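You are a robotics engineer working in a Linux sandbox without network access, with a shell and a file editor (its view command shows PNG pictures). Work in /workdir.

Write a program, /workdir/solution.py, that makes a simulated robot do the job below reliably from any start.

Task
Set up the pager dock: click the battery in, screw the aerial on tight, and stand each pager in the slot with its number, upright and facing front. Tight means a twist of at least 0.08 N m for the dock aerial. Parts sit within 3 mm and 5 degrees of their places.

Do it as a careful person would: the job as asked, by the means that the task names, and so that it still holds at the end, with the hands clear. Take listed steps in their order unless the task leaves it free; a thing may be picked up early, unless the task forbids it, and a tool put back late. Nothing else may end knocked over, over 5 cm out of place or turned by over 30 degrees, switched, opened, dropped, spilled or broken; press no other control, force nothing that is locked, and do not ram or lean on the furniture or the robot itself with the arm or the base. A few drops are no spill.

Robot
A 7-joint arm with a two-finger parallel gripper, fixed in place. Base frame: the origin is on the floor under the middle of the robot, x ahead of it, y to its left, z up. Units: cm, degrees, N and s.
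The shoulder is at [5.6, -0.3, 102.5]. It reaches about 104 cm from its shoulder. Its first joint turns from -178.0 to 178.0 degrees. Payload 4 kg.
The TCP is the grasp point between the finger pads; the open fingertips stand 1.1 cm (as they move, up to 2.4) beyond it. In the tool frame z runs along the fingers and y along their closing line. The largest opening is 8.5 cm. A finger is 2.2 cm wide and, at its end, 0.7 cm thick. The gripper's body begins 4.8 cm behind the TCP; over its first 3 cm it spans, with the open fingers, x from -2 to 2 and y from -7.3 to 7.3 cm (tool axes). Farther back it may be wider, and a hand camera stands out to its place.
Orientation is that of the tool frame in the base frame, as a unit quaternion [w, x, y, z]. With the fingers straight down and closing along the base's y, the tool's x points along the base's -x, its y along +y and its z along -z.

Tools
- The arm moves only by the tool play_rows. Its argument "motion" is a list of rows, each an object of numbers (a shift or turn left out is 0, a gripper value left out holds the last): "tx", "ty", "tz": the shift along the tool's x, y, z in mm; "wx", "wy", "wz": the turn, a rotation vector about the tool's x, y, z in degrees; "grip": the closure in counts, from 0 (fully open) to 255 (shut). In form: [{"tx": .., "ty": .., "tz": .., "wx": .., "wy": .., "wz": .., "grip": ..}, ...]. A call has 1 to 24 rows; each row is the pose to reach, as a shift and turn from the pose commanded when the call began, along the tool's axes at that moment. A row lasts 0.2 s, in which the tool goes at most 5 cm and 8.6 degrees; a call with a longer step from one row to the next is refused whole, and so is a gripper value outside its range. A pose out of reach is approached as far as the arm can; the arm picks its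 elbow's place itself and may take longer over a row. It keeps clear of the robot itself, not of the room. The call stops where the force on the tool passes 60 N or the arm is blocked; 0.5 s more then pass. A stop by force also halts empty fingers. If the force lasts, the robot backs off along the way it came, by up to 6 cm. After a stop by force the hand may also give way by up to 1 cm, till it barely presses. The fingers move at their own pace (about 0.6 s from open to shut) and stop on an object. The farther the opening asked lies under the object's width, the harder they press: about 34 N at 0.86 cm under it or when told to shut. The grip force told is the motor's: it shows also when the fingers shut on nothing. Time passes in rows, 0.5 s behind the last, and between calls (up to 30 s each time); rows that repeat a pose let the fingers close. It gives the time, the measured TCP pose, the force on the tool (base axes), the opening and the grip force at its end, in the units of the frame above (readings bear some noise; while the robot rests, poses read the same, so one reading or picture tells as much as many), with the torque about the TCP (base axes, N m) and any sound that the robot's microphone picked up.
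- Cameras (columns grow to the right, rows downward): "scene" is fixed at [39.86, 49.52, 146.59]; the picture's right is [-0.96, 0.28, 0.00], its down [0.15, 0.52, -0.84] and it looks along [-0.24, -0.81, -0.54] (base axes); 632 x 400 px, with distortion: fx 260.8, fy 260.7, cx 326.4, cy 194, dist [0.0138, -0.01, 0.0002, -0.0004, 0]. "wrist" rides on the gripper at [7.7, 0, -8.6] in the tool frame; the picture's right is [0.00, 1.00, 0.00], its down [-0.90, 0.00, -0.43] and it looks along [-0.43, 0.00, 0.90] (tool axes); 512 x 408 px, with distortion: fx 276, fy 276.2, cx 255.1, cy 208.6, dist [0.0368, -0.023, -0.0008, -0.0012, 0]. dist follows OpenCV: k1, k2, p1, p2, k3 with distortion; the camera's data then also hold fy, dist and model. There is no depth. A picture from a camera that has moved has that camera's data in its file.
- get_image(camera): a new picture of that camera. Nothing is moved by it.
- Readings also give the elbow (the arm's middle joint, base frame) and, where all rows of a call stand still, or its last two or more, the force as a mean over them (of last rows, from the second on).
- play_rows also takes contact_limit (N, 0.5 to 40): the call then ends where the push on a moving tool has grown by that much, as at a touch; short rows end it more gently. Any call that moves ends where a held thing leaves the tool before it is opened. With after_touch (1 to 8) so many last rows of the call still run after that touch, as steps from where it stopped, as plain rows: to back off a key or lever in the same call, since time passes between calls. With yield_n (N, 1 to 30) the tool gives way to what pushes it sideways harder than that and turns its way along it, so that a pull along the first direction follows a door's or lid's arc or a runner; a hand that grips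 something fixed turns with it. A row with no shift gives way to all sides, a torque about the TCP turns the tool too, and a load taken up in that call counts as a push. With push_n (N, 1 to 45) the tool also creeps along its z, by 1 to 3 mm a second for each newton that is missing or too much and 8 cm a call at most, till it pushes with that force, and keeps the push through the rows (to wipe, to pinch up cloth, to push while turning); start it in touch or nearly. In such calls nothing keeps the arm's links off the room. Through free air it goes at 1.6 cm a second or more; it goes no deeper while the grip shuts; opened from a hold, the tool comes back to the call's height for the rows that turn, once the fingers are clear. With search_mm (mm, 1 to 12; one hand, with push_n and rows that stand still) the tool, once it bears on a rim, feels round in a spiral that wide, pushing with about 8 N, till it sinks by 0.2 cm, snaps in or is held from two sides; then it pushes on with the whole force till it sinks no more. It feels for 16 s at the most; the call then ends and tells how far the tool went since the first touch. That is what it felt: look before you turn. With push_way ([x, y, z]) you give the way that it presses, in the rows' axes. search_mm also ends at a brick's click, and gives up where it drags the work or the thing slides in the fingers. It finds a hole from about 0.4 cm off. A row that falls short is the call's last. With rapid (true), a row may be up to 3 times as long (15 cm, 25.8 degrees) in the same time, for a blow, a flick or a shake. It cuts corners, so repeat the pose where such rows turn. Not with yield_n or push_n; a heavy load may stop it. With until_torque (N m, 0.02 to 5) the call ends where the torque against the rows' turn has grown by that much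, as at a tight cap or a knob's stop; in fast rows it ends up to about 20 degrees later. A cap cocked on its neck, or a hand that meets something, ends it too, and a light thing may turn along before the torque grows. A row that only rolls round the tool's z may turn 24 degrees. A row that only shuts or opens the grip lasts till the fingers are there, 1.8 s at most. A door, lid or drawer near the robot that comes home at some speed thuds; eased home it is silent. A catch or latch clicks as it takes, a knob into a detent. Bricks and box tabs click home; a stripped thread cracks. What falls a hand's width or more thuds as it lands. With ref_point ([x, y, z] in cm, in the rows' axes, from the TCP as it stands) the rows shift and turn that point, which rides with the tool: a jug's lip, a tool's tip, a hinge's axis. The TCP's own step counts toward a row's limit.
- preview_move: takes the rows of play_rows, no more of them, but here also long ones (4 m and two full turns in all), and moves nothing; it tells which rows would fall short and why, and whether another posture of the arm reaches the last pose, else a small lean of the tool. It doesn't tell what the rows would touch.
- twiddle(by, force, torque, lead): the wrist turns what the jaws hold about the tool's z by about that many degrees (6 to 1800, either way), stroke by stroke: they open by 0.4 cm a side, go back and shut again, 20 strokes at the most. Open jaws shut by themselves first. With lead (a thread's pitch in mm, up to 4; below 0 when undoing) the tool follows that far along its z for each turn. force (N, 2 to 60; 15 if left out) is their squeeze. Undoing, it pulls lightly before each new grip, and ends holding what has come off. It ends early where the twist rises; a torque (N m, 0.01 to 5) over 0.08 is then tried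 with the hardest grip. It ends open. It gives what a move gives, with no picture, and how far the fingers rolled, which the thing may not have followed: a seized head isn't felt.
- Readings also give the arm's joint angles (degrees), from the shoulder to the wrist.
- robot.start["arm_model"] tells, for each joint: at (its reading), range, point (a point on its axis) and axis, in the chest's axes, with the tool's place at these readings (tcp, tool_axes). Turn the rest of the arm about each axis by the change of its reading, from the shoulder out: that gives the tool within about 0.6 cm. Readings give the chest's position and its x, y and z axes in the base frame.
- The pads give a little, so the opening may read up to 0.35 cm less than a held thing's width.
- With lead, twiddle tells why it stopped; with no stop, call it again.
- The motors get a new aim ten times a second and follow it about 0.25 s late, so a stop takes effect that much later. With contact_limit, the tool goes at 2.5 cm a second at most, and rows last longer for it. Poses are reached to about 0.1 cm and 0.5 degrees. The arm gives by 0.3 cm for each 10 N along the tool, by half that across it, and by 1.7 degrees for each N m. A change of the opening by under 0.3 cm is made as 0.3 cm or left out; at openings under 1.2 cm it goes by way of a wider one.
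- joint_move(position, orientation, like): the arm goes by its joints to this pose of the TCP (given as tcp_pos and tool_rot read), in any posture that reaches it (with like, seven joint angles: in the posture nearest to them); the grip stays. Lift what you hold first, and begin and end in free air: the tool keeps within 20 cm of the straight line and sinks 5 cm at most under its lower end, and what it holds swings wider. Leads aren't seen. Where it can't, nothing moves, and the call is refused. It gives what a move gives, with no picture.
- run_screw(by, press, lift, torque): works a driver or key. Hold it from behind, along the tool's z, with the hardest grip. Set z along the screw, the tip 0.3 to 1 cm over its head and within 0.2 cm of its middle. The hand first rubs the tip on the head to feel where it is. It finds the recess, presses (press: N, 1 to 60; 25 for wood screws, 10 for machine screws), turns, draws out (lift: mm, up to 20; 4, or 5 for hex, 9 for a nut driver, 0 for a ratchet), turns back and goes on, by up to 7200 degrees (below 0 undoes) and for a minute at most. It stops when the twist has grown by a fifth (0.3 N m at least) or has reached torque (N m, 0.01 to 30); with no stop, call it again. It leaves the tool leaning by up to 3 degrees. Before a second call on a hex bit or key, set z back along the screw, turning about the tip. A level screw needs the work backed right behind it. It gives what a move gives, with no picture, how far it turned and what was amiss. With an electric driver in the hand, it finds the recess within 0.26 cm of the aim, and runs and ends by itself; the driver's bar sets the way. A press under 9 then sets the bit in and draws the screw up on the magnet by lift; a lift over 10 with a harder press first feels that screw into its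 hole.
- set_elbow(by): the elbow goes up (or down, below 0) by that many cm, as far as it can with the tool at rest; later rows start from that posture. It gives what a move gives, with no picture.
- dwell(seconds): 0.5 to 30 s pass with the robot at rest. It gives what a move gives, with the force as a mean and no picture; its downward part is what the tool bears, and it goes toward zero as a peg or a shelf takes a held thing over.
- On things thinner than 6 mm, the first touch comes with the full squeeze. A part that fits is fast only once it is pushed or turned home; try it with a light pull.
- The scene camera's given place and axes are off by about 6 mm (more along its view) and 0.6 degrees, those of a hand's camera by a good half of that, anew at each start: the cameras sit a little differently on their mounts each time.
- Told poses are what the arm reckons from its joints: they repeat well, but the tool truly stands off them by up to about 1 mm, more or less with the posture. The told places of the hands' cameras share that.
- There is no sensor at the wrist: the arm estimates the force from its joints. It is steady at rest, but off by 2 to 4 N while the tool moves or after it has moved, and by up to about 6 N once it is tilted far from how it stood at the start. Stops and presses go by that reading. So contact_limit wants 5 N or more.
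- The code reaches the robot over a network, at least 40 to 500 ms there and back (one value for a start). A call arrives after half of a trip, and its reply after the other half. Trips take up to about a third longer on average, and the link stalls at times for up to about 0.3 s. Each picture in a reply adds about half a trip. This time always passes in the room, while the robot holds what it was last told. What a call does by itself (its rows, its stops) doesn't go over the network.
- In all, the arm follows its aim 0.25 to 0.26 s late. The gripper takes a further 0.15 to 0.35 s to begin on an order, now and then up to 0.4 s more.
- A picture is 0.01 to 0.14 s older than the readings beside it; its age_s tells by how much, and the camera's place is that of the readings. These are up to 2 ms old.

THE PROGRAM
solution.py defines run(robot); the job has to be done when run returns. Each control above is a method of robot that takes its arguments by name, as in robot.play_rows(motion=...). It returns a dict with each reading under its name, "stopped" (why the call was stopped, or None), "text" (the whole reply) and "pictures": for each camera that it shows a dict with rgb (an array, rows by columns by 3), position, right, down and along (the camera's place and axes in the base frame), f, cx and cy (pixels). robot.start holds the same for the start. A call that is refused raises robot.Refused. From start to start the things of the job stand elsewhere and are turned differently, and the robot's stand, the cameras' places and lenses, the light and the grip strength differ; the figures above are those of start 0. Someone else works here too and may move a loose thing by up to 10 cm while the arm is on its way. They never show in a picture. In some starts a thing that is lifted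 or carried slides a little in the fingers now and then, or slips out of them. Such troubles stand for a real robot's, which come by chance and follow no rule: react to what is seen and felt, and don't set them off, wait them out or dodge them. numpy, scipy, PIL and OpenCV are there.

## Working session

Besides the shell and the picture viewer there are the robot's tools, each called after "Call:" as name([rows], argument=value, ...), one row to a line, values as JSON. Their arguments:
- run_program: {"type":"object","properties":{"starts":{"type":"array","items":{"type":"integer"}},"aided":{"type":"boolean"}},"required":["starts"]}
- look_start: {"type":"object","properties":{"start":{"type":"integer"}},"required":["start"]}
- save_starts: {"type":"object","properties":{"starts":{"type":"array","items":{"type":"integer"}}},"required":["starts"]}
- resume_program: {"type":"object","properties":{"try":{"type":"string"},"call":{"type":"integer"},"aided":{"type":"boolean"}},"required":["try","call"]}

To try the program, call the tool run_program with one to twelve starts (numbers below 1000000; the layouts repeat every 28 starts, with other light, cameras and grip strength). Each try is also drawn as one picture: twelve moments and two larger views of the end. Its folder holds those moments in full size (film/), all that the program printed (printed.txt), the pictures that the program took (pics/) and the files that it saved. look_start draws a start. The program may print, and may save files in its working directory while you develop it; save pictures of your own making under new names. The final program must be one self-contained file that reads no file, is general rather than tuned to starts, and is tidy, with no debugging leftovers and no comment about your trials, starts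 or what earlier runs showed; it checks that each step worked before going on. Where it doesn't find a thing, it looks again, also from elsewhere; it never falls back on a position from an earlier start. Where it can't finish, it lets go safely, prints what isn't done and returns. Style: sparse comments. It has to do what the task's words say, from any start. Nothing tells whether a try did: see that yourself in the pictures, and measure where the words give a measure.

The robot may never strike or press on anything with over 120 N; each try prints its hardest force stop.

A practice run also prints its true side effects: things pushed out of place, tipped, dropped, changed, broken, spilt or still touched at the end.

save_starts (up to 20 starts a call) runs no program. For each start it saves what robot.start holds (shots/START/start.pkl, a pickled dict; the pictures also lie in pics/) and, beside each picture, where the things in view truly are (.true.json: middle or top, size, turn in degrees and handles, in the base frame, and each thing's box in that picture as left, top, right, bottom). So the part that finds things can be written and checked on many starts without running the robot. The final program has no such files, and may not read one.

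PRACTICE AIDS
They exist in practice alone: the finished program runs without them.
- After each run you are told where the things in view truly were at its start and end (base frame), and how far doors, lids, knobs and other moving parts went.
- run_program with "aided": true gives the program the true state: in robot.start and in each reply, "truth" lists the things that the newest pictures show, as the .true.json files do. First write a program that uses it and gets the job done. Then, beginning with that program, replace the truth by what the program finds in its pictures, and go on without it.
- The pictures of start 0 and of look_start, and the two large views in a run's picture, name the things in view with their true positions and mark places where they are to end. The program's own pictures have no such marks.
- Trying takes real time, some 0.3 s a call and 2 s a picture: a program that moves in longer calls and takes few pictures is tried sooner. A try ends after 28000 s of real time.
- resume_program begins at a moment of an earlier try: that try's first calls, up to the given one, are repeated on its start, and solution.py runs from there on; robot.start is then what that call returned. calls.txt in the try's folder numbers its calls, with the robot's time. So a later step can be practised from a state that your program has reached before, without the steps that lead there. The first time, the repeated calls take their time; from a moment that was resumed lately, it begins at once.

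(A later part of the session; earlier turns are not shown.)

```bash
cd /workdir && cat src/h_job.py
```

```text
# ---------------------------------------------------------------- moving about and looking

CAMERA_DOWN = turn(x=180)  # looking down, the picture's top towards +y


class Scout:
    def __init__(self, robot):
        self.arm = Arm(robot)
        self.world = World(self.arm.T[2, 3] - 3)
        self.plan = Planner(self.world, self.arm.kin)
        self.held, self.hold = None, None  # hold: the tool's pose in the held part's frame

    def room(self, poses):
        load = None if self.held is None else apply(inv(self.hold), self.held.points)
        room = self.world.room(poses, self.arm.width, self.held, load=load)
        if self.world.table is not None:
            points = hand_points(round(self.arm.width, 1))[0] if load is None else load
            room = np.minimum(room, apply(np.reshape(poses, (-1, 4, 4)), points)[..., 2].min(1) - self.world.table)
        return room

    def clear(self, A, B, least):
        return self.room([A] + route_poses([A, B], 1.0, 3.0)).min() >= least

    def lifts(self, target, heights):
        """Pairs of poses above the tool and the target, with a free way up and down."""
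        start = self.arm.T
        low, ends = min(start[2, 3], target[2, 3]), np.minimum(self.room([start, target]), 0)
        for h in heights if ends[1] > -0.3 else ():
            A, B = [raised(T, max(0, low + h - T[2, 3])) for T in (start, target)]
            if not (self.clear(start, A, ends[0] - 0.4) and self.clear(B, target, ends[1] - 0.1)):
                return
            yield A, B

    def follow(self, *route):
        if all(within(self.arm.aim, T, 0.03, 0.3) for T in route):
            return True
        if not self.arm.glide(*route) and self.arm.reply["stopped"]:
            raise Trouble("the arm was stopped on its way")
        return within(self.arm.T, route[-1], 0.6, 3)

    def travel(self, target, *onward):
        """Goes to the target over whatever is in the way, in a posture that serves the onward poses too."""
        ways = (self.by_joints, self.by_rows) if self.held is None else (self.by_rows, self.by_joints)
        return any(way(target, *onward) for way in ways) or (bool(onward) and self.travel(target, *onward[:len(onward) // 2]))

    def by_rows(self, target, *onward):
        for A, B in self.lifts(target, (0, 2, 4, 7, 10, 14, 19, 25, 32)):
            if self.clear(A, B, 1.0 if self.held is None else 1.7):
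                return self.arm.reaches([A, B, target, *onward]) and self.follow(A, B, target)
        return False

    def by_joints(self, target, *onward):
        for A, B in self.lifts(target, (0, 4, 8, 12, 17, 24, 32)):
            posture = self.posture(A, B, target, *onward) if self.room([A, B]).min() > 2.2 else None
            if posture is not None:
                self.follow(A)
                if self.swings(self.arm.q, posture) and self.arm.swing_to(B, posture):
                    return self.follow(target)
                if self.arm.reply["stopped"]:
                    raise Trouble("the arm was stopped on its way")
        return False

    def posture(self, start, *poses):
        """Joint angles for the first of the poses that lead on well to the others, or None."""
        arm = self.arm
        q, cost = arm.kin.postures(np.array(poses))
        total = cost[-1]
        for k in reversed(range(len(poses) - 1)):
            total = cost[k] + (total + np.abs(q[k][:, None] - q[k + 1]).max(-1) / 60).min(1)
        total = total + np.abs(q[0] - arm.q).max(1) / 200
        now = arm.kin.near(start, arm.q)
        return next((q[0, i] for i in np.argsort(total)[:8] if total[i] < total.min() + 1.5 and self.swings(now, q[0, i])), None)

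    def swings(self, q, goal):
        """Whether the joints can go straight from one posture to the other."""
        poses, links = self.arm.kin.links(np.linspace(q, goal, 8 + int(np.abs(goal - q).max() / 2.5)))
        way = poses[:, :3, 3]
        stray = cKDTree(np.linspace(way[0], way[-1], 30)).query(way)[0].max()
        sink = way[[0, -1], 2].min() - way[:, 2].min()
        return stray < 18 and sink < 4.5 and self.room(poses).min() > 1.6 and self.world.distance(links[:, 4:]).min() > 6

    def look_at(self, spot, distance, side=0, tilt=10, rolls=(0, 180, 90, -90)):
        """A picture of the spot from about that distance and side of the dock, or None."""
        arm, facing = self.arm, heading(self.world.dock[:3, 0])
        options = np.array(list(itertools.product((0, 4, 9, 15), (0, 25, -25, 55, -55), (0, -12, 12, -25), rolls)))
        poses = np.array([shift(*spot) @ turn(z=facing + side + a) @ turn(x=tilt + b) @ shift(z=distance + d) @ turn(z=roll)
                          @ turn(x=-10) @ CAMERA_DOWN @ inv(arm.lens) for d, a, b, roll in options])
        cost = np.abs(options) @ [1 / 4, 1 / 30, 1 / 15, 0] + [apart(arm.T, T)[1] / 90 for T in poses] + self.plan.strain(poses)
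        order = np.argsort(cost)[:min(80, np.isfinite(cost).sum())]
        for T in poses[order][self.room(poses[order]) > 2][:4] if len(order) else ():
            if self.travel(T):
                return arm.look()
        return None

    def find_dock(self):
        arm, world = self.arm, self.world
        seen = [T[:3, 3] for T, _ in find_pagers(View(arm.robot.start["pictures"]["wrist"]))]
        bearing = heading((np.mean(seen, 0) if seen else arm.T[:3, 3]) - arm.kin.shoulder)
        height = max(arm.T[2, 3] + 4, np.median(seen, 0)[2] + 35) if seen else arm.T[2, 3] + 13
        for side, lean in itertools.product((0, -25, 25, -55, 55, -90, 90), (35, 20)):
            T = shift(*arm.kin.shoulder[:2], height) @ turn(z=bearing + side - 90) @ shift(y=42) @ turn(x=lean) @ HAND_DOWN
            if not self.travel(T):
                continue
            view = arm.look()
            seen += [T[:3, 3] for T, _ in find_pagers(view)]
            dock = find_dock(view, np.median(seen, 0)[2] - 0.75) if seen else None
            if dock is not None:
                world.dock, world.table = dock, dock[2, 3]
                return view
        raise Trouble("the dock isn't to be seen")

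    def sweep(self):
        """Pairs of pictures, a step apart, from high above the dock and both its sides."""
        pairs = []
        for x in sorted((-20, -3, 12), key=lambda x: np.linalg.norm(apply(self.world.dock, (x, 0, 0)) - self.arm.T[:3, 3])):
            T = self.world.dock @ shift(x, -7, 43) @ CAMERA_DOWN @ inv(self.arm.lens)
            if self.travel(T):
                first = self.arm.look()
                if self.arm.glide(self.arm.T @ shift(y=4.5)):
                    pairs.append((first, self.arm.look()))
        if not pairs:
            raise Trouble("the hand can't get above the dock")
        return pairs

    def recalibrate(self, views):
        arm, world = self.arm, self.world
        lying = [p.T for p in world.pagers.values() if p.T is not None and p.T[2, 2] > 0.9999]
        mount, dock, share = calibrate(views, world.dock, lying, arm.mount)
        if share < 0.4:
            raise Trouble("the pictures of the dock don't agree")
        for part in world.parts:
            part.T = None if part.T is None else raised(part.T, dock[2, 3] - world.table)
        arm.mount, world.dock, world.table = mount, dock, dock[2, 3]
        for view in views:
            view.cam, view.pagers = view.told @ mount, None

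    def survey(self):
        world = self.world
        views = [self.find_dock()]
        pairs = self.sweep()
        views += [view for pair in pairs for view in pair]
        self.recalibrate(views)
        self.identify(views)
        world.map_clutter(np.concatenate([standing_points(a, b, world.table, world.boxes()) for a, b in pairs]))
        middle = apply(world.dock, (0, -3, 3))
        close = [self.look_at(middle, 25, side, tilt, [roll]) for side, tilt, roll in ((40, 15, 0), (-40, 15, 0), (0, 20, 180))]
        views += [view for view in close if view]
        self.recalibrate(views)
        self.identify(views)
        self.search(world.parts, apply(world.dock, (0, -17, 0)))
        world.top = cv2.convexHull(np.float32(skin(world.boxes(), 20)[:, :2]))[:, 0]

    def identify(self, views):
        """Gives their poses to the loose pagers whose labels show, and to the parts that are missing."""
        world, groups = self.world, []
        for view in views:
            view.pagers = find_pagers(view, world.table) if view.pagers is None else view.pagers
            for T, digits in view.pagers:
                group = next((g for g in groups if apart(g[0][0], T)[0] < 2), None)
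                if group is None:
                    groups.append(group := [])
                group.append((T, digits, view))
        groups = [g for g in groups if len(g) > 1 or g[0][0][2, 2] > 0.9999]
        scores = np.reshape([np.mean([f[1] for f in g], 0) for g in groups], (-1, 8))
        for i, n in zip(*linear_sum_assignment(-scores)):
            part, T = world.pagers[n + 1], max((f[0] for f in groups[i]), key=lambda T: T[2, 2])
            if not part.seated and scores[i, n] > max(0.8, scores[i].max() - 0.05):
                part.T = refine([f[2] for f in groups[i]], PAGER_FACE, T, FLAT if T[2, 2] > 0.9999 else FREE)[0]
        for part, finder in ((world.battery, find_battery), (world.aerial, find_aerial)):
            if part.T is None:
                part.T = finder(views, world.table, world.dark())

    def search(self, parts, near):
        """Looks round a spot, and then all round the dock, until the parts are found."""
        dock, views = self.world.dock, []
        near = np.r_[near[:2], self.world.table]
        stations = [(near, 0, 12), (near, 60, 25), (near, -60, 25)]
        for tilt, side in ((15, 0), (30, 40)):
            spots = apply(dock, [(x, y, 0) for x in (-26, -9, 9, 20) for y in (-16, 2)])
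            stations += [(p, side * np.sign(x), tilt) for p, x in zip(spots, apply(inv(dock), spots)[:, 0])]
        for spot, side, tilt in stations:
            if all(p.T is not None for p in parts):
                return
            view = self.look_at(spot, 29, side, tilt)
            views += [view] if view else []
            if view and len(views) > 1:
                self.identify(views[-3:])

    def refit_dock(self, view):
        world = self.world
        loose = [b for p in world.parts if p.T is not None for b in placed(p.T, p.boxes)]
        T, share = refine([view], DOCK, world.dock, FLAT, (8, 5, 3, 2, 2), loose)
        log("dock", np.round(offset(world.dock, T)[[0, 1, 5]], 2), round(share, 2))
        if share < 0.45:
            return False
        for part in world.parts:
            if part.seated:
                part.T = T @ inv(world.dock) @ part.T
        world.dock = T
        return True

    def inspect(self, *parts):
        """Refits the dock, and gives how far each part stands above its seat; those that aren't there are left out."""
        world, heights = self.world, {}
        for side, tilt in ((0, 27), (45, 30), (-45, 30), (0, 10)):
            wanted = [p for p in parts if p not in heights]
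            if not wanted:
                break
            middle = np.mean([p.seats[0][:3, 3] for p in wanted], 0) * [0.5, 0.5, 0] + 4 * UP
            view = self.look_at(apply(world.dock, middle), 25, side, tilt)
            for part in wanted if view and self.refit_dock(view) else ():
                S = world.dock @ part.seats[0]
                T, share = max((refine([view], part.shape, raised(S, h), (0.05, 0.05, 0.5, 2, 2, 0), (6, 4, 2, 2), world.dark(part))
                                for h in np.arange(-0.2, part.lead + 0.3, 0.6)), key=lambda f: f[1])
                log("seat", part.name, np.round(offset(pose(world.dock[:3, :3], S[:3, 3]), pose(T[:3, :3] @ part.seats[0][:3, :3].T, T[:3, 3])), 2), round(share, 2))
                if share > 0.6 and np.linalg.norm((T - S)[:2, 3]) < 0.3 and apart(S, T)[1] < 5:
                    heights[part] = T[2, 3] - S[2, 3]
        return heights


# ---------------------------------------------------------------- the job

HOPS = [(0, 0), (0, 0), (0, 0.13), (0, -0.13), (0.12, 0), (-0.12, 0), (0, 0.26), (0, -0.26),
        (0.18, 0.18), (-0.18, -0.18), (0.18, -0.18), (-0.18, 0.18), (0, 0)]


def log(*a):
    LOG.append(" ".join(str(x) for x in a))


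LOG = []


class Job(Scout):
    def sight(self, part):
        """Refits the part below the open fingers."""
        view, spins = self.arm.look(), part is self.world.aerial and part.T[2, 2] > 0.9
        T, share = refine([view], part.shape, part.T, (1, 1, 0, 0, 0, 0 if spins else 5), (8, 5, 3, 2), self.world.dark(part))
        log("sight", np.round(offset(part.T, T)[[0, 1, 5]], 2), round(share, 2))
        if share < 0.55:
            raise Trouble(f"the {part.name} isn't where it was")
        part.T = T

    def reach_for(self, part, T, width, *onward):
        """Brings the open fingers above the tool pose T."""
        opening = self.plan.opening(part, T, width)
        if self.arm.width > opening + 0.3:
            self.arm.grip(opening)
        if not self.travel(raised(T, HOVER), T, *onward):
            raise Trouble(f"no way to the {part.name}")
        if self.arm.width < opening - 0.2:
            self.arm.grip(opening)

    def come_down(self, T):
        arm = self.arm
        if not arm.lower(T, 8, 0.25):
            if arm.T[2, 3] > T[2, 3] + 0.3:
                raise Trouble("the fingers met something")
            arm.rise(0.2)

    def pick(self, part, grasp, S):
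        arm = self.arm
        T, place = part.T @ grasp.G, S @ grasp.G
        part.tried.append(T)
        self.reach_for(part, T, grasp.width, raised(T, 4), raised(place, 6), place)
        for h in (2.2, 0):
            self.sight(part)
            if self.world.room([part.T @ grasp.G], arm.width, part)[0] < -0.15:
                raise Trouble(f"the {part.name} lies too close to something")
            self.come_down(raised(part.T @ grasp.G, h))
        arm.grip(0)
        self.held, self.hold, self.width, self.source = part, inv(part.T) @ arm.T, grasp.width, arm.T
        self.check_grip()
        arm.rise(3.5)
        self.check_hold()

    def gripping(self):
        return self.held is not None and abs(self.arm.width - self.width) < 0.5

    def check_grip(self):
        if not self.gripping():
            raise Trouble(f"the {self.held.name} isn't in the fingers")

    def check_hold(self):
        """Sees how the part lies in the fingers; tells whether it has slid."""
        self.check_grip()
        view, part = self.arm.look(), self.held
        was, dark = view.tool @ inv(self.hold), self.world.dark(part)
        if len(shape_for(part.shape, view, was).visible(view, was, dark)[0]) < 14:
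            log("hold blind")
            return False
        falling = view.tool @ turn(y=np.degrees(np.arctan2(-view.tool[2, 0], -view.tool[2, 2])))
        steps = [np.eye(6)[k] * s * (0.5, 0, 0.5, 0, 8)[k] for k in (0, 2, 4) for s in (-1, 1)]
        grid = [(x, 0, z, 0, a, 0) for x, z, a in itertools.product(*[np.linspace(-r, r, 5) for r in (1.4, 1.4, 30)])]
        T, best = was, 0.5
        for starts, enough, lead in (([np.zeros(6)], 0.85, 0), (steps, 0.6, 0.1), (grid, 0, 0.25)):
            fits = [refine([view], part.shape, view.tool @ nudge(v) @ inv(self.hold), (0.07, 0.05, 0.2, 0.5, 1, 0.5), (7, 4, 2, 2), dark, falling, 1.0)
                    for v in starts]
            found = max(fits, key=lambda f: f[1])
            T, best = found if found[1] > best + lead else (T, best)
            if best > enough:
                break
        moved = np.linalg.norm(view.project(apply(T, part.points)) - view.project(apply(was, part.points)), axis=1)
        slid = np.percentile(moved, 75) > 2.2
        log("hold", np.round(offset(was, T), 2), round(best, 2), round(np.percentile(moved, 75), 1))
        if slid:
            self.hold = inv(T) @ view.tool
        return slid

    def height(self, S):
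        self.check_grip()
        return (self.arm.T @ inv(self.hold) - S)[2, 3]

    def let_go(self, T):
        part, self.held = self.held, None
        self.arm.grip(self.plan.opening(part, self.arm.T, self.width))
        part.T = T
        self.arm.rise(HOVER)

    def carry(self, S, height):
        """Brings the held part that far above the pose S."""
        if not self.travel(raised(S @ self.hold, height + 2), S @ self.hold):
            raise Trouble(f"no way to the place for the {self.held.name}")
        self.check_hold()
        self.line_up(S, height)

    def line_up(self, S, height):
        if self.world.room([S @ self.hold], self.width + SPARES[-1], self.held)[0] < -0.25:
            raise Trouble(f"the {self.held.name} has slid too far in the fingers")
        self.arm.settle(raised(S @ self.hold, height))

    def put_down(self, S):
        self.carry(S, 1.0)
        self.arm.lower(raised(S @ self.hold, -0.15))
        if self.height(S) > 0.4:
            self.check_hold()
            if self.height(S) > 0.4:
                raise Trouble(f"something is in the way of the {self.held.name}")
        self.let_go(S)

    def fetch(self, part):
        """Takes the part so that it can go into its seat, and gives that seat."""
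        for _ in range(5):
            move = self.plan.next_move(part)
            log("move", part.name, move.final, np.round(move.grasp.G[:3, 2:].T, 1).tolist())
            self.pick(part, move.grasp, self.world.dock @ move.to if move.final else move.to)
            if move.final:
                return move.to
            self.put_down(move.to)
        raise Trouble(f"couldn't get hold of the {part.name} the right way")

    def insert(self, part, push):
        """Feels for the seat in small hops until the push tells that the part is in; then lets it go."""
        seat = self.fetch(part)
        S, above, touches = self.world.dock @ seat, part.lead + 0.6, []
        self.carry(S, above)
        for hop in HOPS:
            aim = self.world.dock @ shift(*hop) @ seat
            for _ in range(3):
                slid = self.check_hold()
                self.line_up(aim, above)
                if not slid:
                    break
            self.arm.lower(raised(aim @ self.hold, -0.2), step=0.13)
            touches.append(self.height(S))
            log("touch", hop, round(self.height(S), 2))
            if push(S, touches):
                log("in", round(self.height(S), 2))
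                part.seated = True
                return self.let_go(S)
            above = max(above, touches[-1] + 0.35)
            self.arm.rise(above - self.height(S))
        raise Trouble(f"the {part.name} doesn't go into its place")

    def click_home(self, S, touches):
        for force in (25, 45):
            self.arm.press(force, 2)
            if snapped := self.arm.heard("snap"):
                break
        self.arm.press(3, 1.2)
        return snapped or self.height(S) < touches[-1] - 0.45

    def rest_on_stud(self, S, touches):
        return touches[-1] < max(0.22, max(touches) - 0.25)

    def slide_home(self, S, touches):
        for _ in range(3):
            if 0.2 < self.height(S) < self.held.lead - 0.3:
                self.arm.lower(raised(self.arm.aim, -self.height(S) - 0.15), 9, 0.13)
        return self.height(S) < self.held.lead - 0.8

    def tighten(self, part):
        """Turns the aerial stroke by stroke, with a grip light enough to slip once it is tight."""
        arm, poses, twists = self.arm, self.plan.stroke(part), []
        self.reach_for(part, poses[0], 2.2, *poses)
        self.come_down(poses[0])
        for k in range(22 * 6 // (len(poses) - 1)):
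            turns = k * (len(poses) - 1) / 24
            stroke = [raised(T, -min(0.1 * turns, THREAD[0] - THREAD[1])) for T in poses]
            arm.glide(*stroke[:None if k else 1][::-1], swing=8)
            arm.grip(1.9 if k < 20 else 0)
            if abs(arm.width - 2.2) > 0.25:
                raise Trouble("the aerial isn't in the fingers")
            for i in range(1, len(stroke), 2):
                arm.glide(*stroke[i:i + 2], swing=8)
                twists.append(arm.reply["torque"][2])
                if "heard" in arm.reply["text"]:
                    log("heard", k, arm.reply["text"])
            arm.grip(3.0)
        log("twists", np.round(np.mean(np.reshape(twists, (-1, 3)), 1), 2))
        arm.rise(HOVER + 1)

    def locate(self, part, near):
        """Finds out whether the part is in its seat, and where it is if not."""
        part.T, part.seated = None, False
        height = self.inspect(part).get(part)
        if height is None:
            return self.search([part], near)
        part.T, part.seated = raised(self.world.dock @ part.seats[0], max(height, 0)), height < 0.28

    def fit_part(self, part):
        world = self.world
        if not part.seated:
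            self.insert(part, {world.battery: self.click_home, world.aerial: self.rest_on_stud}.get(part, self.slide_home))
            self.locate(part, part.T[:3, 3])
        if part.seated and part is world.aerial:
            self.tighten(part)
        part.done = part.seated

    def withdraw(self):
        """Puts back what is held, and lifts the hand clear."""
        arm = self.arm
        if self.gripping():
            with contextlib.suppress(Trouble):
                self.travel(raised(self.source, 4), self.source)
        if self.gripping():
            arm.lower(raised(arm.aim, min(0, self.source[2, 3] - arm.T[2, 3]) - 0.2))
            self.let_go(self.held.T)
        self.held = None
        if self.world.table is not None and arm.T[2, 3] < self.world.table + 16:
            arm.rise(self.world.table + 17 - arm.T[2, 3])
        arm.grip(FULL_OPEN)

    def place(self, part):
        for _ in range(6):
            if part.done or part.T is None:
                return
            try:
                self.fit_part(part)
            except Trouble as trouble:
                print(f"Trying again: {trouble}.")
                log("TROUBLE", trouble)
                near = (self.arm.T if self.held and not self.gripping() else part.T)[:3, 3]
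                self.withdraw()
                self.locate(part, near)

    def work(self):
        world = self.world
        order = [world.battery, world.aerial] + [world.pagers[n] for n in (4, 8, 3, 7, 2, 6, 1, 5)]
        self.survey()
        for _ in range(2):
            for part in order:
                self.place(part)
            heights = self.inspect(*[p for p in order if p.done])
            for part in order:
                if heights.get(part, np.inf) > 0.28:
                    part.done = False
                    self.locate(part, world.dock[:3, 3])
            if all(p.done for p in order):
                break


def run(robot):
    job = Job(robot)
    try:
        job.work()
    except (Trouble, robot.Refused) as trouble:
        print(f"Stopped: {trouble}.")
    job.withdraw()
    missing = [p.name for p in job.world.parts if not p.done]
    print(f"Not done: {', '.join(missing)}." if missing else "The dock is set up.")
```

```bash
cd /workdir && cat dev/tail.py dev/lib.py dev/show.py dev/holds.py dev/plan_all.py dev/mk.sh; ls; ls tries 2>/dev/null | head -50
```

```text
# ---- dev recorder
import pickle as _p, sys as _s, time as _t, traceback as _tb
class _Rec:
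    def __init__(s,r): s._r=r; s.start=r.start; s.Refused=r.Refused; s.log=[]
    def __getattr__(s,n):
        def f(**k):
            st=[x.name for x in _tb.extract_stack()[:-1]]; st=st[len(st)-st[::-1].index('run'):] if 'run' in st else st[-4:]
            try: r=getattr(s._r,n)(**k)
            except s.Refused as e: s.log.append((n,k,{'refused':str(e)},st,None)); raise
            c=dict(r); c['pictures']={a:{x:y for x,y in p.items() if x!='rgb'} for a,p in r.get('pictures',{}).items()}
            j=_JOB[0] if _JOB else None
            state=j and n=='get_image' and dict(mount=j.arm.mount,lens=j.arm.lens,dock=j.world.dock,table=j.world.table,held=j.held and j.held.name,hold=j.hold,width=j.arm.width,parts={p.name:p.T for p in j.world.parts})
            s.log.append((n,k,c,st,state)); return r
        return f
def log(*a): LOG.append(f'{len(_JOB[0].arm.robot.log)} '+' '.join(str(x) for x in a))
np.set_printoptions(suppress=True,linewidth=200)
_JOB=[]; _init=Job.__init__
def _i(s,r): _init(s,r); _JOB.append(s)
Job.__init__=_i
_run=run
def run(robot):
    r=_Rec(robot); t=_t.process_time()
    try: _run(r)
    except Exception: print(_tb.format_exc()[-600:])
    finally:
        st=dict(robot.start); st['pictures']={a:{x:y for x,y in p.items() if x!='rgb'} for a,p in st['pictures'].items()}
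        _p.dump((st,r.log),open('log.pkl','wb')); print('cpu',round(_t.process_time()-t)); open('log.txt','w').write('\n'.join(LOG)+'\n')
import pickle,glob,sys,time
from PIL import Image
for f in sorted(glob.glob('/workdir/src/[a-z]_*.py')): exec(compile(open(f).read(),f,'exec'))
def reading_pose(l):
    q=l['tool_rot']; return pose(Rotation.from_quat(q[1:]+q[:1]).as_matrix(),l['tcp_pos'])
NOM=pose(Rotation.from_matrix([[0,-.9033,-.429],[1,0,0],[0,-.429,.9033]]).as_matrix(),(7.7,0,-8.7))
def load(run):
    d=pickle.load(open(f'/workdir/runs/{run}/shots.pkl','rb'))
    st,S=d if isinstance(d,tuple) else (None,d[7:17])
    V=[];tr={}
    for tag,cam,r,l in S:
        if cam!='wrist': continue
        T=View(r['pictures'][cam]).told@inv(NOM); w=l['width']
        v=View(r['pictures'][cam],blockers=placed(T,[(B,h+.25) for B,h in finger_boxes(w)+knuckle_boxes(w)+HAND_BODY[:1]])); v.tool=T; v.tag=tag; v.width=w; V.append(v)
        for t in r.get('truth',[]): tr[t['name']]=t
    return st,V,tr
def draw(view,items,sc=2,gam=.7):
    im=cv2.resize((255*(view.rgb/255.)**gam).astype(np.uint8),None,fx=sc,fy=sc,interpolation=cv2.INTER_CUBIC)
    for uv,col in items:
        for p in uv: cv2.circle(im,tuple(np.round(((p+.5)*sc-.5)*4).astype(int)),3,col,-1,cv2.LINE_AA,2)
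    return im
def save(ims,name='/tmp/a.png',cols=2):
    h=max(i.shape[0] for i in ims);w=max(i.shape[1] for i in ims)
    M=np.zeros((h*((len(ims)+cols-1)//cols),w*cols,3),np.uint8)
    for k,i in enumerate(ims): M[(k//cols)*h:(k//cols)*h+i.shape[0],(k%cols)*w:(k%cols)*w+i.shape[1]]=i
    Image.fromarray(M).save(name)
RUNS=['005_start8','006_start1','006_start2','006_start7','006_start14','006_start15']
NUM=dict(one=1,two=2,three=3,four=4,five=5,six=6,seven=7,eight=8)
def calibrated():
    cal=pickle.load(open('/workdir/dev/cal2.pkl','rb'))
    for k,run in enumerate(RUNS):
        st,V,tr=load(run)
        for w in V: w.cam=w.told@nudge(cal[k][4:])
        yield run,st,V,tr,90.9+cal[k][2]
import os,json
def log_of(run):
    d=glob.glob(f'/workdir/runs/{run}*')[0] if not os.path.isdir(f'/workdir/runs/{run}') else f'/workdir/runs/{run}'
    st,L=pickle.load(open(d+'/log.pkl','rb'))
    for c,p in st['pictures'].items(): p['rgb']=np.array(Image.open(f'{d}/pics/000_{c}.png').convert('RGB'))
    fs=sorted((f for f in glob.glob(d+'/pics/*.png') if '/000_' not in f),key=lambda f:int(os.path.basename(f).split('_')[0])); k=0
    for n,a,r,stack,state in L:
        for c,p in r.get('pictures',{}).items():
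            p['file']=fs[k]; p['rgb']=np.array(Image.open(fs[k]).convert('RGB')); k+=1
    return st,L
def views_of(run,final=True):
    st,L=log_of(run); V=[]
    S=[e for e in L if e[0]=='get_image' and 'wrist' in e[2].get('pictures',{})]
    for n,a,r,stack,s in S:
        p=r['pictures']['wrist']; v=View(p,(S[-1][4] if final else s)['mount']); v.tool=v.told@inv(s['lens']); w=s['width']
        v.blockers=placed(v.tool,[(B,h+.25) for B,h in finger_boxes(w)+knuckle_boxes(w)+HAND_BODY[:1]])
        v.state,v.stack,v.file,v.truth=s,stack,p['file'],{t['name']:t for t in r.get('truth',[])}; V.append(v)
    return V
class Replay:
    class Refused(Exception): pass
    class End(BaseException): pass
    def __init__(s,run): s.start,s.L=log_of(run); s.k=0
    def __getattr__(s,n):
        def f(**k):
            if s.k>=len(s.L) or s.L[s.k][0]!=n: raise s.End(f'call {s.k+1}: {n}')
            r=s.L[s.k][2]; s.k+=1
            if 'refused' in r: raise s.Refused(r['refused'])
            return r
        return f
def clutter_map(w,sc=6):
    ax=np.arange(-45,45,1/sc); ay=np.arange(35,-30,-1/sc)
    X=apply(w.dock,np.stack([*np.meshgrid(ax,ay),np.zeros((len(ay),len(ax)))],-1))-w.corner
    H=(w.clutter==0).sum(2)[np.round(X[...,0]).astype(int).clip(0,139),np.round(X[...,1]).astype(int).clip(0,139)]
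    im=cv2.applyColorMap(np.uint8(np.clip(H*9,0,255)),cv2.COLORMAP_TURBO)[...,::-1].copy()
    f=lambda X:np.int32((apply(inv(w.dock),X)[:,:2]*[1,-1]+[45,35])*sc)
    for B,h in w.boxes(): cv2.polylines(im,[cv2.convexHull(f(skin([(B,h)],50)))],True,(255,255,255))
    return im
def survey_world(run):
    V=views_of(run); sv=[v for v in V if 'survey' in v.stack]; s=[v for v in V if 'survey' not in v.stack]; s=(s[0] if s else V[-1]).state
    sw=[v for v in sv if 'sweep' in v.stack]
    w=World(0); w.dock,w.table=s['dock'],s['table']
    for p in w.parts: p.T=s['parts'][p.name]
    return w,sv,list(zip(sw[::2],sw[1::2]))
exec(open('/workdir/dev/lib.py').read())
st,L=log_of(sys.argv[1]); a,b=(int(x) for x in sys.argv[2:4]) if len(sys.argv)>3 else (1,9999)
D=None
for e in L:
    if e[4] and e[4]['dock'] is not None: D=e[4]['dock']
for k,(n,arg,r,stack,s) in enumerate(L,1):
    if not a<=k<=b: continue
    if 'refused' in r: print(k,n,'REFUSED',r['refused'][:100]); continue
    tag='/'.join(stack[1:][-3:])
    if 'tcp_pos' in r:
        T=inv(D)@reading_pose(r); opt={x:y for x,y in arg.items() if x not in('motion','position','orientation','like')}
        extra=[l[:60] for l in r['text'].split('\n') if l.startswith(('heard','stopped','row'))]
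        print(k,f"{r['t']:.0f}s",tag,n[:5],len(arg.get('motion',[])),*opt.values(),'p',*np.round(T[:3,3],2),'F',*np.round(np.array(r['wrist_force'])@D[:3,:3],1),'Mz',r['torque'][2],'w',r['width'],*(['q',*np.int32(r['joint angles'])] if len(sys.argv)>4 else []),*extra)
    elif n=='preview_move':
        if r.get('would fall short'): print(k,'preview',r['text'][:150])
    else: print(k,tag,os.path.basename(next(iter(r['pictures'].values()))['file']))
exec(open('/workdir/dev/lib.py').read())
np.set_printoptions(suppress=True,linewidth=200,precision=2)
def world_of(v):
    w=World(0); s=v.state; w.dock,w.table=s['dock'],s['table']
    for p in w.parts: p.T=s['parts'][p.name]
    return w
def views_by_call(run):
    st,L=log_of(run); V=views_of(run,False); ks=[k for k,e in enumerate(L,1) if e[0]=='get_image']
    for v in V: v.blockers=placed(v.tool,[(B,h+.2) for B,h in finger_boxes(v.state['width'])+knuckle_boxes(v.state['width'])+HAND_BODY[:1]])
    return dict(zip(ks,V))
if __name__=='__main__':
    V=views_by_call(sys.argv[1]); ims=[]
    for k in map(int,sys.argv[2:]):
        v=V[k]; s=v.state; w=world_of(v); p=next(p for p in w.parts if p.name==s['held']); T=v.tool@inv(s['hold'])
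        sh=shape_for(p.shape,v,T); i,uv,nn=sh.visible(v,T,w.dark(p))
        im=draw(v,[(v.project(apply(T,sh.edges[:,:3])),(255,0,0)),(uv,(0,255,0))],2,.5)[816-480:,512-170:512+170].copy()
        cv2.putText(im,str(k),(5,25),0,.8,(255,255,0),2); ims.append(im)
    save(ims,cols=4)
exec(open('/workdir/dev/stands.py').read())
if not os.path.exists('/workdir/dev/clutter.pkl'):
    w,sv,pairs=survey_world('014_start25'); P=np.concatenate([standing_points(a,b,w.table,w.boxes()) for a,b in pairs])
    pickle.dump(apply(inv(w.dock),P[box_distance(P,w.boxes())>1.2]),open('/workdir/dev/clutter.pkl','wb'))
CL=pickle.load(open('/workdir/dev/clutter.pkl','rb'))
def true_world(s,rng=None):
    th=truth_of(s); st=pickle.load(open(f'/workdir/shots/{s}/start.pkl','rb')); w=World(0); w.dock=dock_of(s); w.table=90.9
    for n,k in NUM.items():
        t=th.get(f'number {n} pager')
        if t: w.pagers[k].T=shift(*t['centre'][:2],91.65)@turn(z=t['yaw'])
    t=th.get('dock battery'); w.battery.T=shift(*t['centre'][:2],92.0)@turn(z=t['yaw']) if t else w.dock@shift(16,8,1.1)
    t=th.get('dock aerial')
    if t is None: w.aerial.T=w.dock@shift(-21,-4,0)
    elif t['tilt']<30: w.aerial.T=shift(*t['centre'][:2],90.9)
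    else: w.aerial.T=shift(*t['centre'][:2],90.9)@turn(z=t['yaw'] if rng is None else rng.uniform(0,360))@shift(y=-3.5)@AERIAL_LYING
    w.map_clutter(apply(w.dock,CL)); w.top=cv2.convexHull(np.float32(skin(w.boxes(),20)[:,:2]))[:,0]
    return w,Planner(w,Kinematics(st))
def lean(T): return int(round(np.degrees(np.arccos(np.clip(-T[2,2],-1,1)))))
def solve(w,pl,p):
    out=''
    for k in range(5):
        try: g,S,fin=pl.next_move(p)
        except Trouble as e: out+=' !!'+str(e)[:12]; p.T=w.dock@p.seats[0]; return out
        if fin: S=w.dock@S
        out+=f"{lean(p.T@g.G)}>{lean(S@g.G)}"+('' if fin else '@%d,%d '%tuple(apply(inv(w.dock),S[:3,3])[:2])); p.T=S
        if fin: return out
    return out+' !!loop'
if __name__=='__main__':
  for s in [int(x) for x in sys.argv[1:]] or range(28):
    t=time.time(); w,pl=true_world(s%28,np.random.default_rng(s)); o=[]
    for p in [w.battery,w.aerial]+[w.pagers[n] for n in (4,8,3,7,2,6,1,5)]:
        if p.T is not None: o.append(p.name[-1 if 'pager' in p.name else 0]+':'+solve(w,pl,p))
        if p is w.aerial: q=pl.stroke(p); o.append(f'S{len(q)}/{lean(q[0])}')
    print(s,' '.join(o),f'{time.time()-t:.0f}s',flush=True)
#!/bin/sh
cd /workdir; cat src/[a-z]_*.py "$@" > solution.py; python -m py_compile solution.py && rm -rf __pycache__
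dev
pics
runs
shots
solution.py
src
start0
tab.py
```

```bash
cd /workdir && ls runs; cat runs/017_start1/log.txt | head -60; python dev/show.py 017_start1 1 9999 q | grep tighten | head -60
```

```text
002_start1
004_start8
005_start8
006_start1
006_start10
006_start14
006_start15
006_start2
006_start7
007_start10
007_start11
008_start0
008_start12
009_start0
010_start25
011_start25
012_start25
013_start25
014_start25
015_start25
016_start25
017_start1
017_start25
27 move battery True [[0.2, -0.0, -1.0], [-0.2, 0.0, 2.3]]
31 sight [-0.07  0.07  0.17] 0.89
33 sight [0.04 0.01 0.13] 0.99
37 hold [-0.08 -0.03  0.09  0.04 -0.46 -0.09] 1.0 2.8
41 hold [-0.02 -0.02 -0.01 -0.03 -0.32 -0.14] 1.0 0.7
43 hold [-0.03 -0.02 -0.02 -0.05 -0.4  -0.18] 1.0 0.7
44 touch (0, 0) 0.67
46 in 0.05
51 dock [-0.01  0.1   0.12] 0.69
51 seat battery [ 0.01 -0.02  0.04 -0.07  0.42  0.  ] 1.0
51 move aerial False [[0.0, 0.9, 0.3], [0.0, -2.0, 0.7]]
56 sight [-0.08  0.03 -0.03] 0.95
58 sight [-0.05  0.    0.02] 0.82
62 hold [ 0.01 -0.16 -0.03  0.03  0.25 -0.  ] 1.0 1.8
65 hold [ 0.01 -0.16 -0.04  0.04  0.27 -0.  ] 0.82 1.9
69 move aerial False [[0.0, 0.9, -0.5], [0.0, -2.0, 2.4]]
73 sight [0.05 0.04 0.08] 0.68
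75 sight [-0.05 -0.03  0.05] 0.69
79 hold [ 0.01  0.25 -0.26  0.52  0.46 -0.  ] 1.0 2.5
83 hold [-0.04 -0.23 -0.48  1.16  0.21  0.01] 0.86 14.4
87 move aerial True [[-0.1, 0.2, -1.0], [0.2, -0.3, 2.9]]
92 sight [-0.15 -0.19  0.  ] 1.0
94 sight [-0.01 -0.03  0.  ] 0.71
98 hold [ 0.01 -0.01  0.07  0.04  0.18 -0.  ] 1.0 2.1
102 hold [ 0.01 -0.01  0.07  0.14  0.27 -0.  ] 0.84 2.2
104 hold [ 0.12 -0.2   0.8   0.03  0.15  0.  ] 1.0 23.5
107 hold [ 0.   -0.03  0.09  0.11 -0.04  0.  ] 1.0 3.2
110 hold [-0.   -0.    0.03  0.06 -0.02  0.  ] 1.0 0.9
113 touch (0, 0) 1.2
115 hold [-0.16  0.21  0.07  7.24  3.71 -0.01] 0.92 13.2
117 hold blind
118 touch (0, 0) 1.01
120 hold blind
122 touch (0, 0.13) 1.02
124 hold blind
126 touch (0, -0.13) 1.43
128 hold [-0.01 -0.01  0.02  0.19 -0.22 -0.  ] 0.9 1.6
130 touch (0.12, 0) 1.44
132 hold [ 0.07 -0.23 -0.2  -6.66 -4.5   0.08] 0.83 18.7
134 hold blind
135 touch (-0.12, 0) 0.91
135 in 0.91
140 dock [-0.08  0.03  0.14] 0.82
140 seat aerial [-0.    0.   -0.06 -0.07 -0.29  0.  ] 0.18
143 dock [-0.03 -0.04  0.05] 0.82
143 seat aerial [ 0.    0.   -0.11 -0.04  0.02  0.  ] 0.09
146 dock [ 0.12  0.09 -0.3 ] 0.75
146 seat aerial [-0.   -0.01 -0.11  0.11 -0.01 -0.  ] 0.1
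149 dock [-0.05 -0.08  0.32] 0.71
149 seat aerial [ 0.01  0.    0.48  0.72  0.39 -0.  ] 0.23
155 move aerial False [[0.0, 0.9, 0.3], [0.0, -2.0, 0.7]]
158 sight [-0.01  0.02 -0.01] 0.71
160 sight [-0.01  0.    0.03] 0.65
164 hold [-0.03 -0.21 -0.04  0.17  0.   -0.  ] 1.0 2.3
167 hold [-0.   -0.22 -0.04  0.14  0.06  0.  ] 0.93 2.5
171 move aerial False [[0.0, 0.8, -0.6], [0.0, -2.0, 2.5]]
174 sight [ 0.31  0.01 -0.21] 0.79
176 sight [ 0.08  0.01 -0.12] 0.8
180 hold [ 0.03 -0.21 -0.   -1.35  0.18 -0.  ] 0.96 3.9
183 hold [-0.02 -0.03  0.02 -0.25  0.1  -0.  ] 0.89 0.5
329 689s fit_part/tighten/glide play_ 1 p 4.95 6.5 5.93 F -0.6 1.7 1.4 Mz 0.02 w 3.74 q -54 45 -1 53 -7 75 55
330 690s fit_part/tighten/grip play_ 1 p 4.93 6.48 5.93 F -0.5 1.9 1.0 Mz 0.09 w 2.18 q -54 45 -1 53 -7 75 55
331 692s fit_part/tighten/glide play_ 4 p 4.92 6.46 5.92 F 0.2 2.2 1.4 Mz 0.07 w 2.18 q -49 42 6 58 -8 69 26
332 694s fit_part/tighten/glide play_ 4 p 4.9 6.47 5.9 F 2.4 3.3 1.8 Mz -0.02 w 2.18 q -42 42 15 60 -9 68 -4
333 696s fit_part/tighten/glide play_ 4 p 4.88 6.47 5.89 F 4.2 0.6 3.0 Mz 0.01 w 2.18 q -36 45 24 56 -11 73 -33
334 698s fit_part/tighten/grip play_ 1 p 4.68 6.53 5.89 F 0.5 1.2 2.2 Mz -0.1 w 3.0 q -36 45 24 56 -11 73 -33
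335 701s fit_part/tighten/glide play_ 13 p 4.73 6.47 5.82 F 0.2 0.8 -0.3 Mz -0.06 w 3.0 q -55 45 -2 53 -6 74 55
336 703s fit_part/tighten/grip play_ 1 p 4.83 6.55 5.84 F 1.1 2.7 -0.3 Mz -0.11 w 2.15 q -55 45 -2 53 -7 75 55
337 705s fit_part/tighten/glide play_ 4 p 4.89 6.6 5.83 F 0.2 5.6 0.7 Mz -0.04 w 2.15 q -49 42 6 58 -8 69 26
338 707s fit_part/tighten/glide play_ 4 p 4.92 6.58 5.81 F 1.5 4.2 0.6 Mz -0.18 w 2.15 q -42 42 15 59 -9 69 -4
339 709s fit_part/tighten/glide play_ 4 p 4.95 6.53 5.8 F 6.2 5.2 0.6 Mz -0.08 w 2.15 q -36 45 24 56 -11 73 -34
340 711s fit_part/tighten/grip play_ 1 p 4.96 6.56 5.8 F 0.6 1.7 0.5 Mz -0.08 w 3.07 q -36 45 24 56 -11 73 -34
341 714s fit_part/tighten/glide play_ 13 p 4.42 6.35 5.95 F -0.1 1.7 -0.3 Mz -0.04 w 3.07 q -54 45 -2 53 -6 75 55
342 716s fit_part/tighten/grip play_ 1 p 4.8 6.56 5.99 F 2.6 6.1 -0.8 Mz 0.0 w 2.15 q -54 45 -2 53 -6 75 55
343 718s fit_part/tighten/glide play_ 4 p 4.87 6.57 6.0 F 2.7 8.5 0.7 Mz -0.01 w 2.15 q -49 42 5 59 -8 69 26
344 720s fit_part/tighten/glide play_ 4 p 4.9 6.51 5.98 F 4.5 6.6 2.5 Mz 0.01 w 2.15 q -42 42 15 59 -9 69 -3
345 722s fit_part/tighten/glide play_ 4 p 4.91 6.48 5.97 F 6.6 6.3 6.1 Mz -0.06 w 2.15 q -36 44 24 56 -11 72 -34
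346 724s fit_part/tighten/grip play_ 1 p 4.91 6.48 5.97 F 0.2 1.8 1.2 Mz -0.07 w 3.07 q -36 44 24 56 -11 72 -34
347 727s fit_part/tighten/glide play_ 13 p 4.39 6.33 5.36 F 1.9 1.9 1.3 Mz 0.01 w 3.11 q -54 45 -2 53 -6 75 55
348 729s fit_part/tighten/grip play_ 1 p 4.69 6.53 5.43 F 3.6 6.6 0.7 Mz -0.01 w 2.15 q -55 46 -2 52 -6 75 55
349 731s fit_part/tighten/glide play_ 4 p 4.86 6.52 5.42 F -0.2 7.4 -3.4 Mz -0.02 w 2.15 q -49 42 5 59 -8 69 26
350 733s fit_part/tighten/glide play_ 4 p 4.84 6.36 5.48 F 3.8 6.1 -7.5 Mz -0.04 w 2.15 q -42 42 14 60 -9 68 -4
351 734s fit_part/tighten/glide play_ 4 p 4.58 6.42 5.89 F 2.3 3.9 -8.6 Mz -0.1 w 2.15 q -36 45 23 55 -11 73 -34
352 738s fit_part/tighten/grip play_ 1 p 4.48 6.42 6.07 F 0.9 2.1 1.3 Mz -0.05 w 3.07 q -36 45 23 55 -11 74 -34
353 741s fit_part/tighten/glide play_ 13 p 4.87 6.43 6.21 F 0.4 0.8 0.7 Mz -0.08 w 3.07 q -55 45 -2 52 -6 76 55
354 743s fit_part/tighten/grip play_ 1 p 4.62 6.21 6.19 F -2.5 -4.2 1.9 Mz -0.01 w 2.15 q -55 45 -3 52 -6 77 55
355 745s fit_part/tighten/glide play_ 4 p 4.49 6.14 6.15 F -6.7 -11.0 9.1 Mz 0.1 w 2.15 q -49 42 5 59 -8 69 26
356 747s fit_part/tighten/glide play_ 4 p 4.53 6.51 5.96 F -8.9 -11.4 11.6 Mz -0.05 w 2.15 q -42 42 14 60 -9 68 -4
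357 748s fit_part/tighten/glide play_ 4 p 4.61 6.55 5.9 F -10.2 -11.3 12.1 Mz -0.05 w 2.15 q -36 45 23 55 -11 74 -34
358 752s fit_part/tighten/grip play_ 1 p 4.58 6.57 6.0 F 0.4 1.0 -0.1 Mz -0.17 w 3.07 q -35 45 24 56 -10 73 -35
359 755s fit_part/tighten/glide play_ 13 p 5.03 6.79 5.2 F -8.0 -1.8 1.9 Mz -0.03 w 3.15 q -55 46 -2 52 -5 75 55
360 757s fit_part/tighten/grip play_ 1 p 5.05 6.65 5.17 F -9.7 -4.7 1.6 Mz -0.03 w 2.15 q -55 46 -3 52 -6 75 55
361 759s fit_part/tighten/glide play_ 4 p 5.54 6.41 5.17 F -3.4 0.7 -9.0 Mz 0.02 w 2.15 q -49 43 5 59 -8 69 26
362 761s fit_part/tighten/glide play_ 4 p 4.91 6.64 6.05 F 2.1 3.2 -10.0 Mz -0.05 w 2.15 q -42 42 14 60 -9 68 -4
363 762s fit_part/tighten/glide play_ 4 p 4.7 6.48 5.79 F 2.1 3.7 -8.0 Mz -0.07 w 2.15 q -36 44 23 56 -11 73 -34
364 764s fit_part/tighten/grip play_ 1 p 4.66 6.48 5.83 F 0.6 1.1 1.1 Mz -0.07 w 3.07 q -37 45 23 56 -11 73 -34
365 768s fit_part/tighten/glide play_ 13 p 4.97 6.44 6.06 F 0.4 0.5 0.1 Mz 0.03 w 3.07 q -55 45 -3 52 -6 76 55
366 769s fit_part/tighten/grip play_ 1 p 4.99 6.47 6.01 F 0.9 3.2 0.3 Mz 0.05 w 2.15 q -55 45 -3 52 -6 76 55
367 772s fit_part/tighten/glide play_ 4 p 4.87 6.4 5.96 F -0.6 1.6 4.3 Mz -0.12 w 2.15 q -49 42 5 59 -8 69 25
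368 773s fit_part/tighten/glide play_ 4 p 4.75 6.38 5.96 F 0.6 0.4 7.2 Mz -0.04 w 2.15 q -42 41 14 60 -9 68 -4
369 775s fit_part/tighten/glide play_ 4 p 4.62 6.45 5.92 F 1.1 0.2 9.8 Mz -0.11 w 2.15 q -36 44 23 57 -10 72 -34
370 777s fit_part/tighten/grip play_ 1 p 4.61 6.44 5.9 F 1.1 1.7 0.2 Mz -0.11 w 3.07 q -36 44 23 57 -10 72 -34
371 780s fit_part/tighten/glide play_ 13 p 4.86 6.43 5.09 F -0.1 0.3 1.0 Mz 0.06 w 3.07 q -55 46 -3 53 -5 74 55
372 782s fit_part/tighten/grip play_ 1 p 4.97 6.5 5.08 F 1.2 2.8 2.5 Mz 0.07 w 2.18 q -55 45 -3 54 -5 74 55
373 784s fit_part/tighten/glide play_ 4 p 4.87 6.43 5.08 F 0.7 4.9 -5.5 Mz -0.11 w 2.18 q -49 42 5 59 -7 68 25
374 785s fit_part/tighten/glide play_ 4 p 4.58 6.36 5.79 F -0.6 -0.4 -10.2 Mz -0.19 w 2.18 q -42 42 14 60 -8 68 -4
375 787s fit_part/tighten/glide play_ 4 p 4.55 6.42 5.87 F -1.8 -0.1 -9.9 Mz -0.05 w 2.18 q -36 44 23 56 -10 72 -34
376 790s fit_part/tighten/grip play_ 1 p 4.53 6.41 5.87 F -0.6 2.3 1.0 Mz -0.08 w 3.0 q -36 44 23 56 -10 72 -34
377 793s fit_part/tighten/glide play_ 13 p 4.97 6.43 6.11 F -0.4 0.7 -0.6 Mz -0.16 w 3.0 q -55 45 -3 52 -5 76 55
378 795s fit_part/tighten/grip play_ 1 p 5.02 6.48 6.14 F 0.3 3.3 -0.5 Mz -0.16 w 2.18 q -55 45 -3 52 -5 76 55
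379 797s fit_part/tighten/glide play_ 4 p 4.88 6.41 6.12 F 1.3 1.3 4.8 Mz 0.06 w 2.18 q -49 42 4 58 -7 69 25
380 799s fit_part/tighten/glide play_ 4 p 4.75 6.41 6.05 F 1.6 -0.1 10.2 Mz -0.06 w 2.18 q -42 42 14 60 -9 68 -4
381 800s fit_part/tighten/glide play_ 4 p 4.63 6.47 5.77 F 0.4 0.5 13.4 Mz -0.05 w 2.15 q -36 44 23 57 -10 72 -34
382 802s fit_part/tighten/grip play_ 1 p 4.63 6.47 5.75 F -0.1 1.1 2.1 Mz -0.04 w 2.96 q -36 44 23 57 -10 72 -34
383 806s fit_part/tighten/glide play_ 13 p 4.97 6.44 5.03 F -0.8 1.3 4.3 Mz -0.06 w 2.96 q -55 45 -3 54 -5 74 55
384 808s fit_part/tighten/grip play_ 1 p 5.01 6.48 5.04 F -0.3 1.7 4.1 Mz -0.07 w 2.15 q -55 45 -3 54 -5 73 55
385 810s fit_part/tighten/glide play_ 4 p 4.87 6.42 5.02 F 1.6 5.6 -3.8 Mz 0.08 w 2.15 q -50 42 4 60 -7 67 26
386 812s fit_part/tighten/glide play_ 4 p 4.61 6.34 5.64 F -0.9 -0.4 -11.6 Mz -0.11 w 2.15 q -42 42 14 60 -8 68 -4
387 813s fit_part/tighten/glide play_ 4 p 4.53 6.43 5.81 F -1.2 0.6 -10.0 Mz -0.14 w 2.15 q -36 44 22 57 -10 72 -34
388 816s fit_part/tighten/grip play_ 1 p 4.51 6.43 5.87 F -0.4 2.2 0.7 Mz -0.04 w 3.07 q -36 44 22 57 -10 72 -34Traceback (most recent call last):
  File "/workdir/dev/show.py", line 13, in <module>
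    print(k,f"{r['t']:.0f}s",tag,n[:5],len(arg.get('motion',[])),*opt.values(),'p',*np.round(T[:3,3],2),'F',*np.round(np.array(r['wrist_force'])@D[:3,:3],1),'Mz',r['torque'][2],'w',r['width'],*(['q',*np.int32(r['joint angles'])] if len(sys.argv)>4 else []),*extra)
    ~~~~~^^^^^^^^^^^^^^^^^^^^^^^^^^^^^^^^^^^^^^^^^^^^^^^^^^^^^^^^^^^^^^^^^^^^^^^^^^^^^^^^^^^^^^^^^^^^^^^^^^^^^^^^^^^^^^^^^^^^^^^^^^^^^^^^^^^^^^^^^^^^^^^^^^^^^^^^^^^^^^^^^^^^^^^^^^^^^^^^^^^^^^^^^^^^^^^^^^^^^^^^^^^^^^^^^^^^^^^^^^^^^^^^^^^^^^^^^^^^^^^^^^^^^^^^^^^^^^^
BrokenPipeError: [Errno 32] Broken pipe
```

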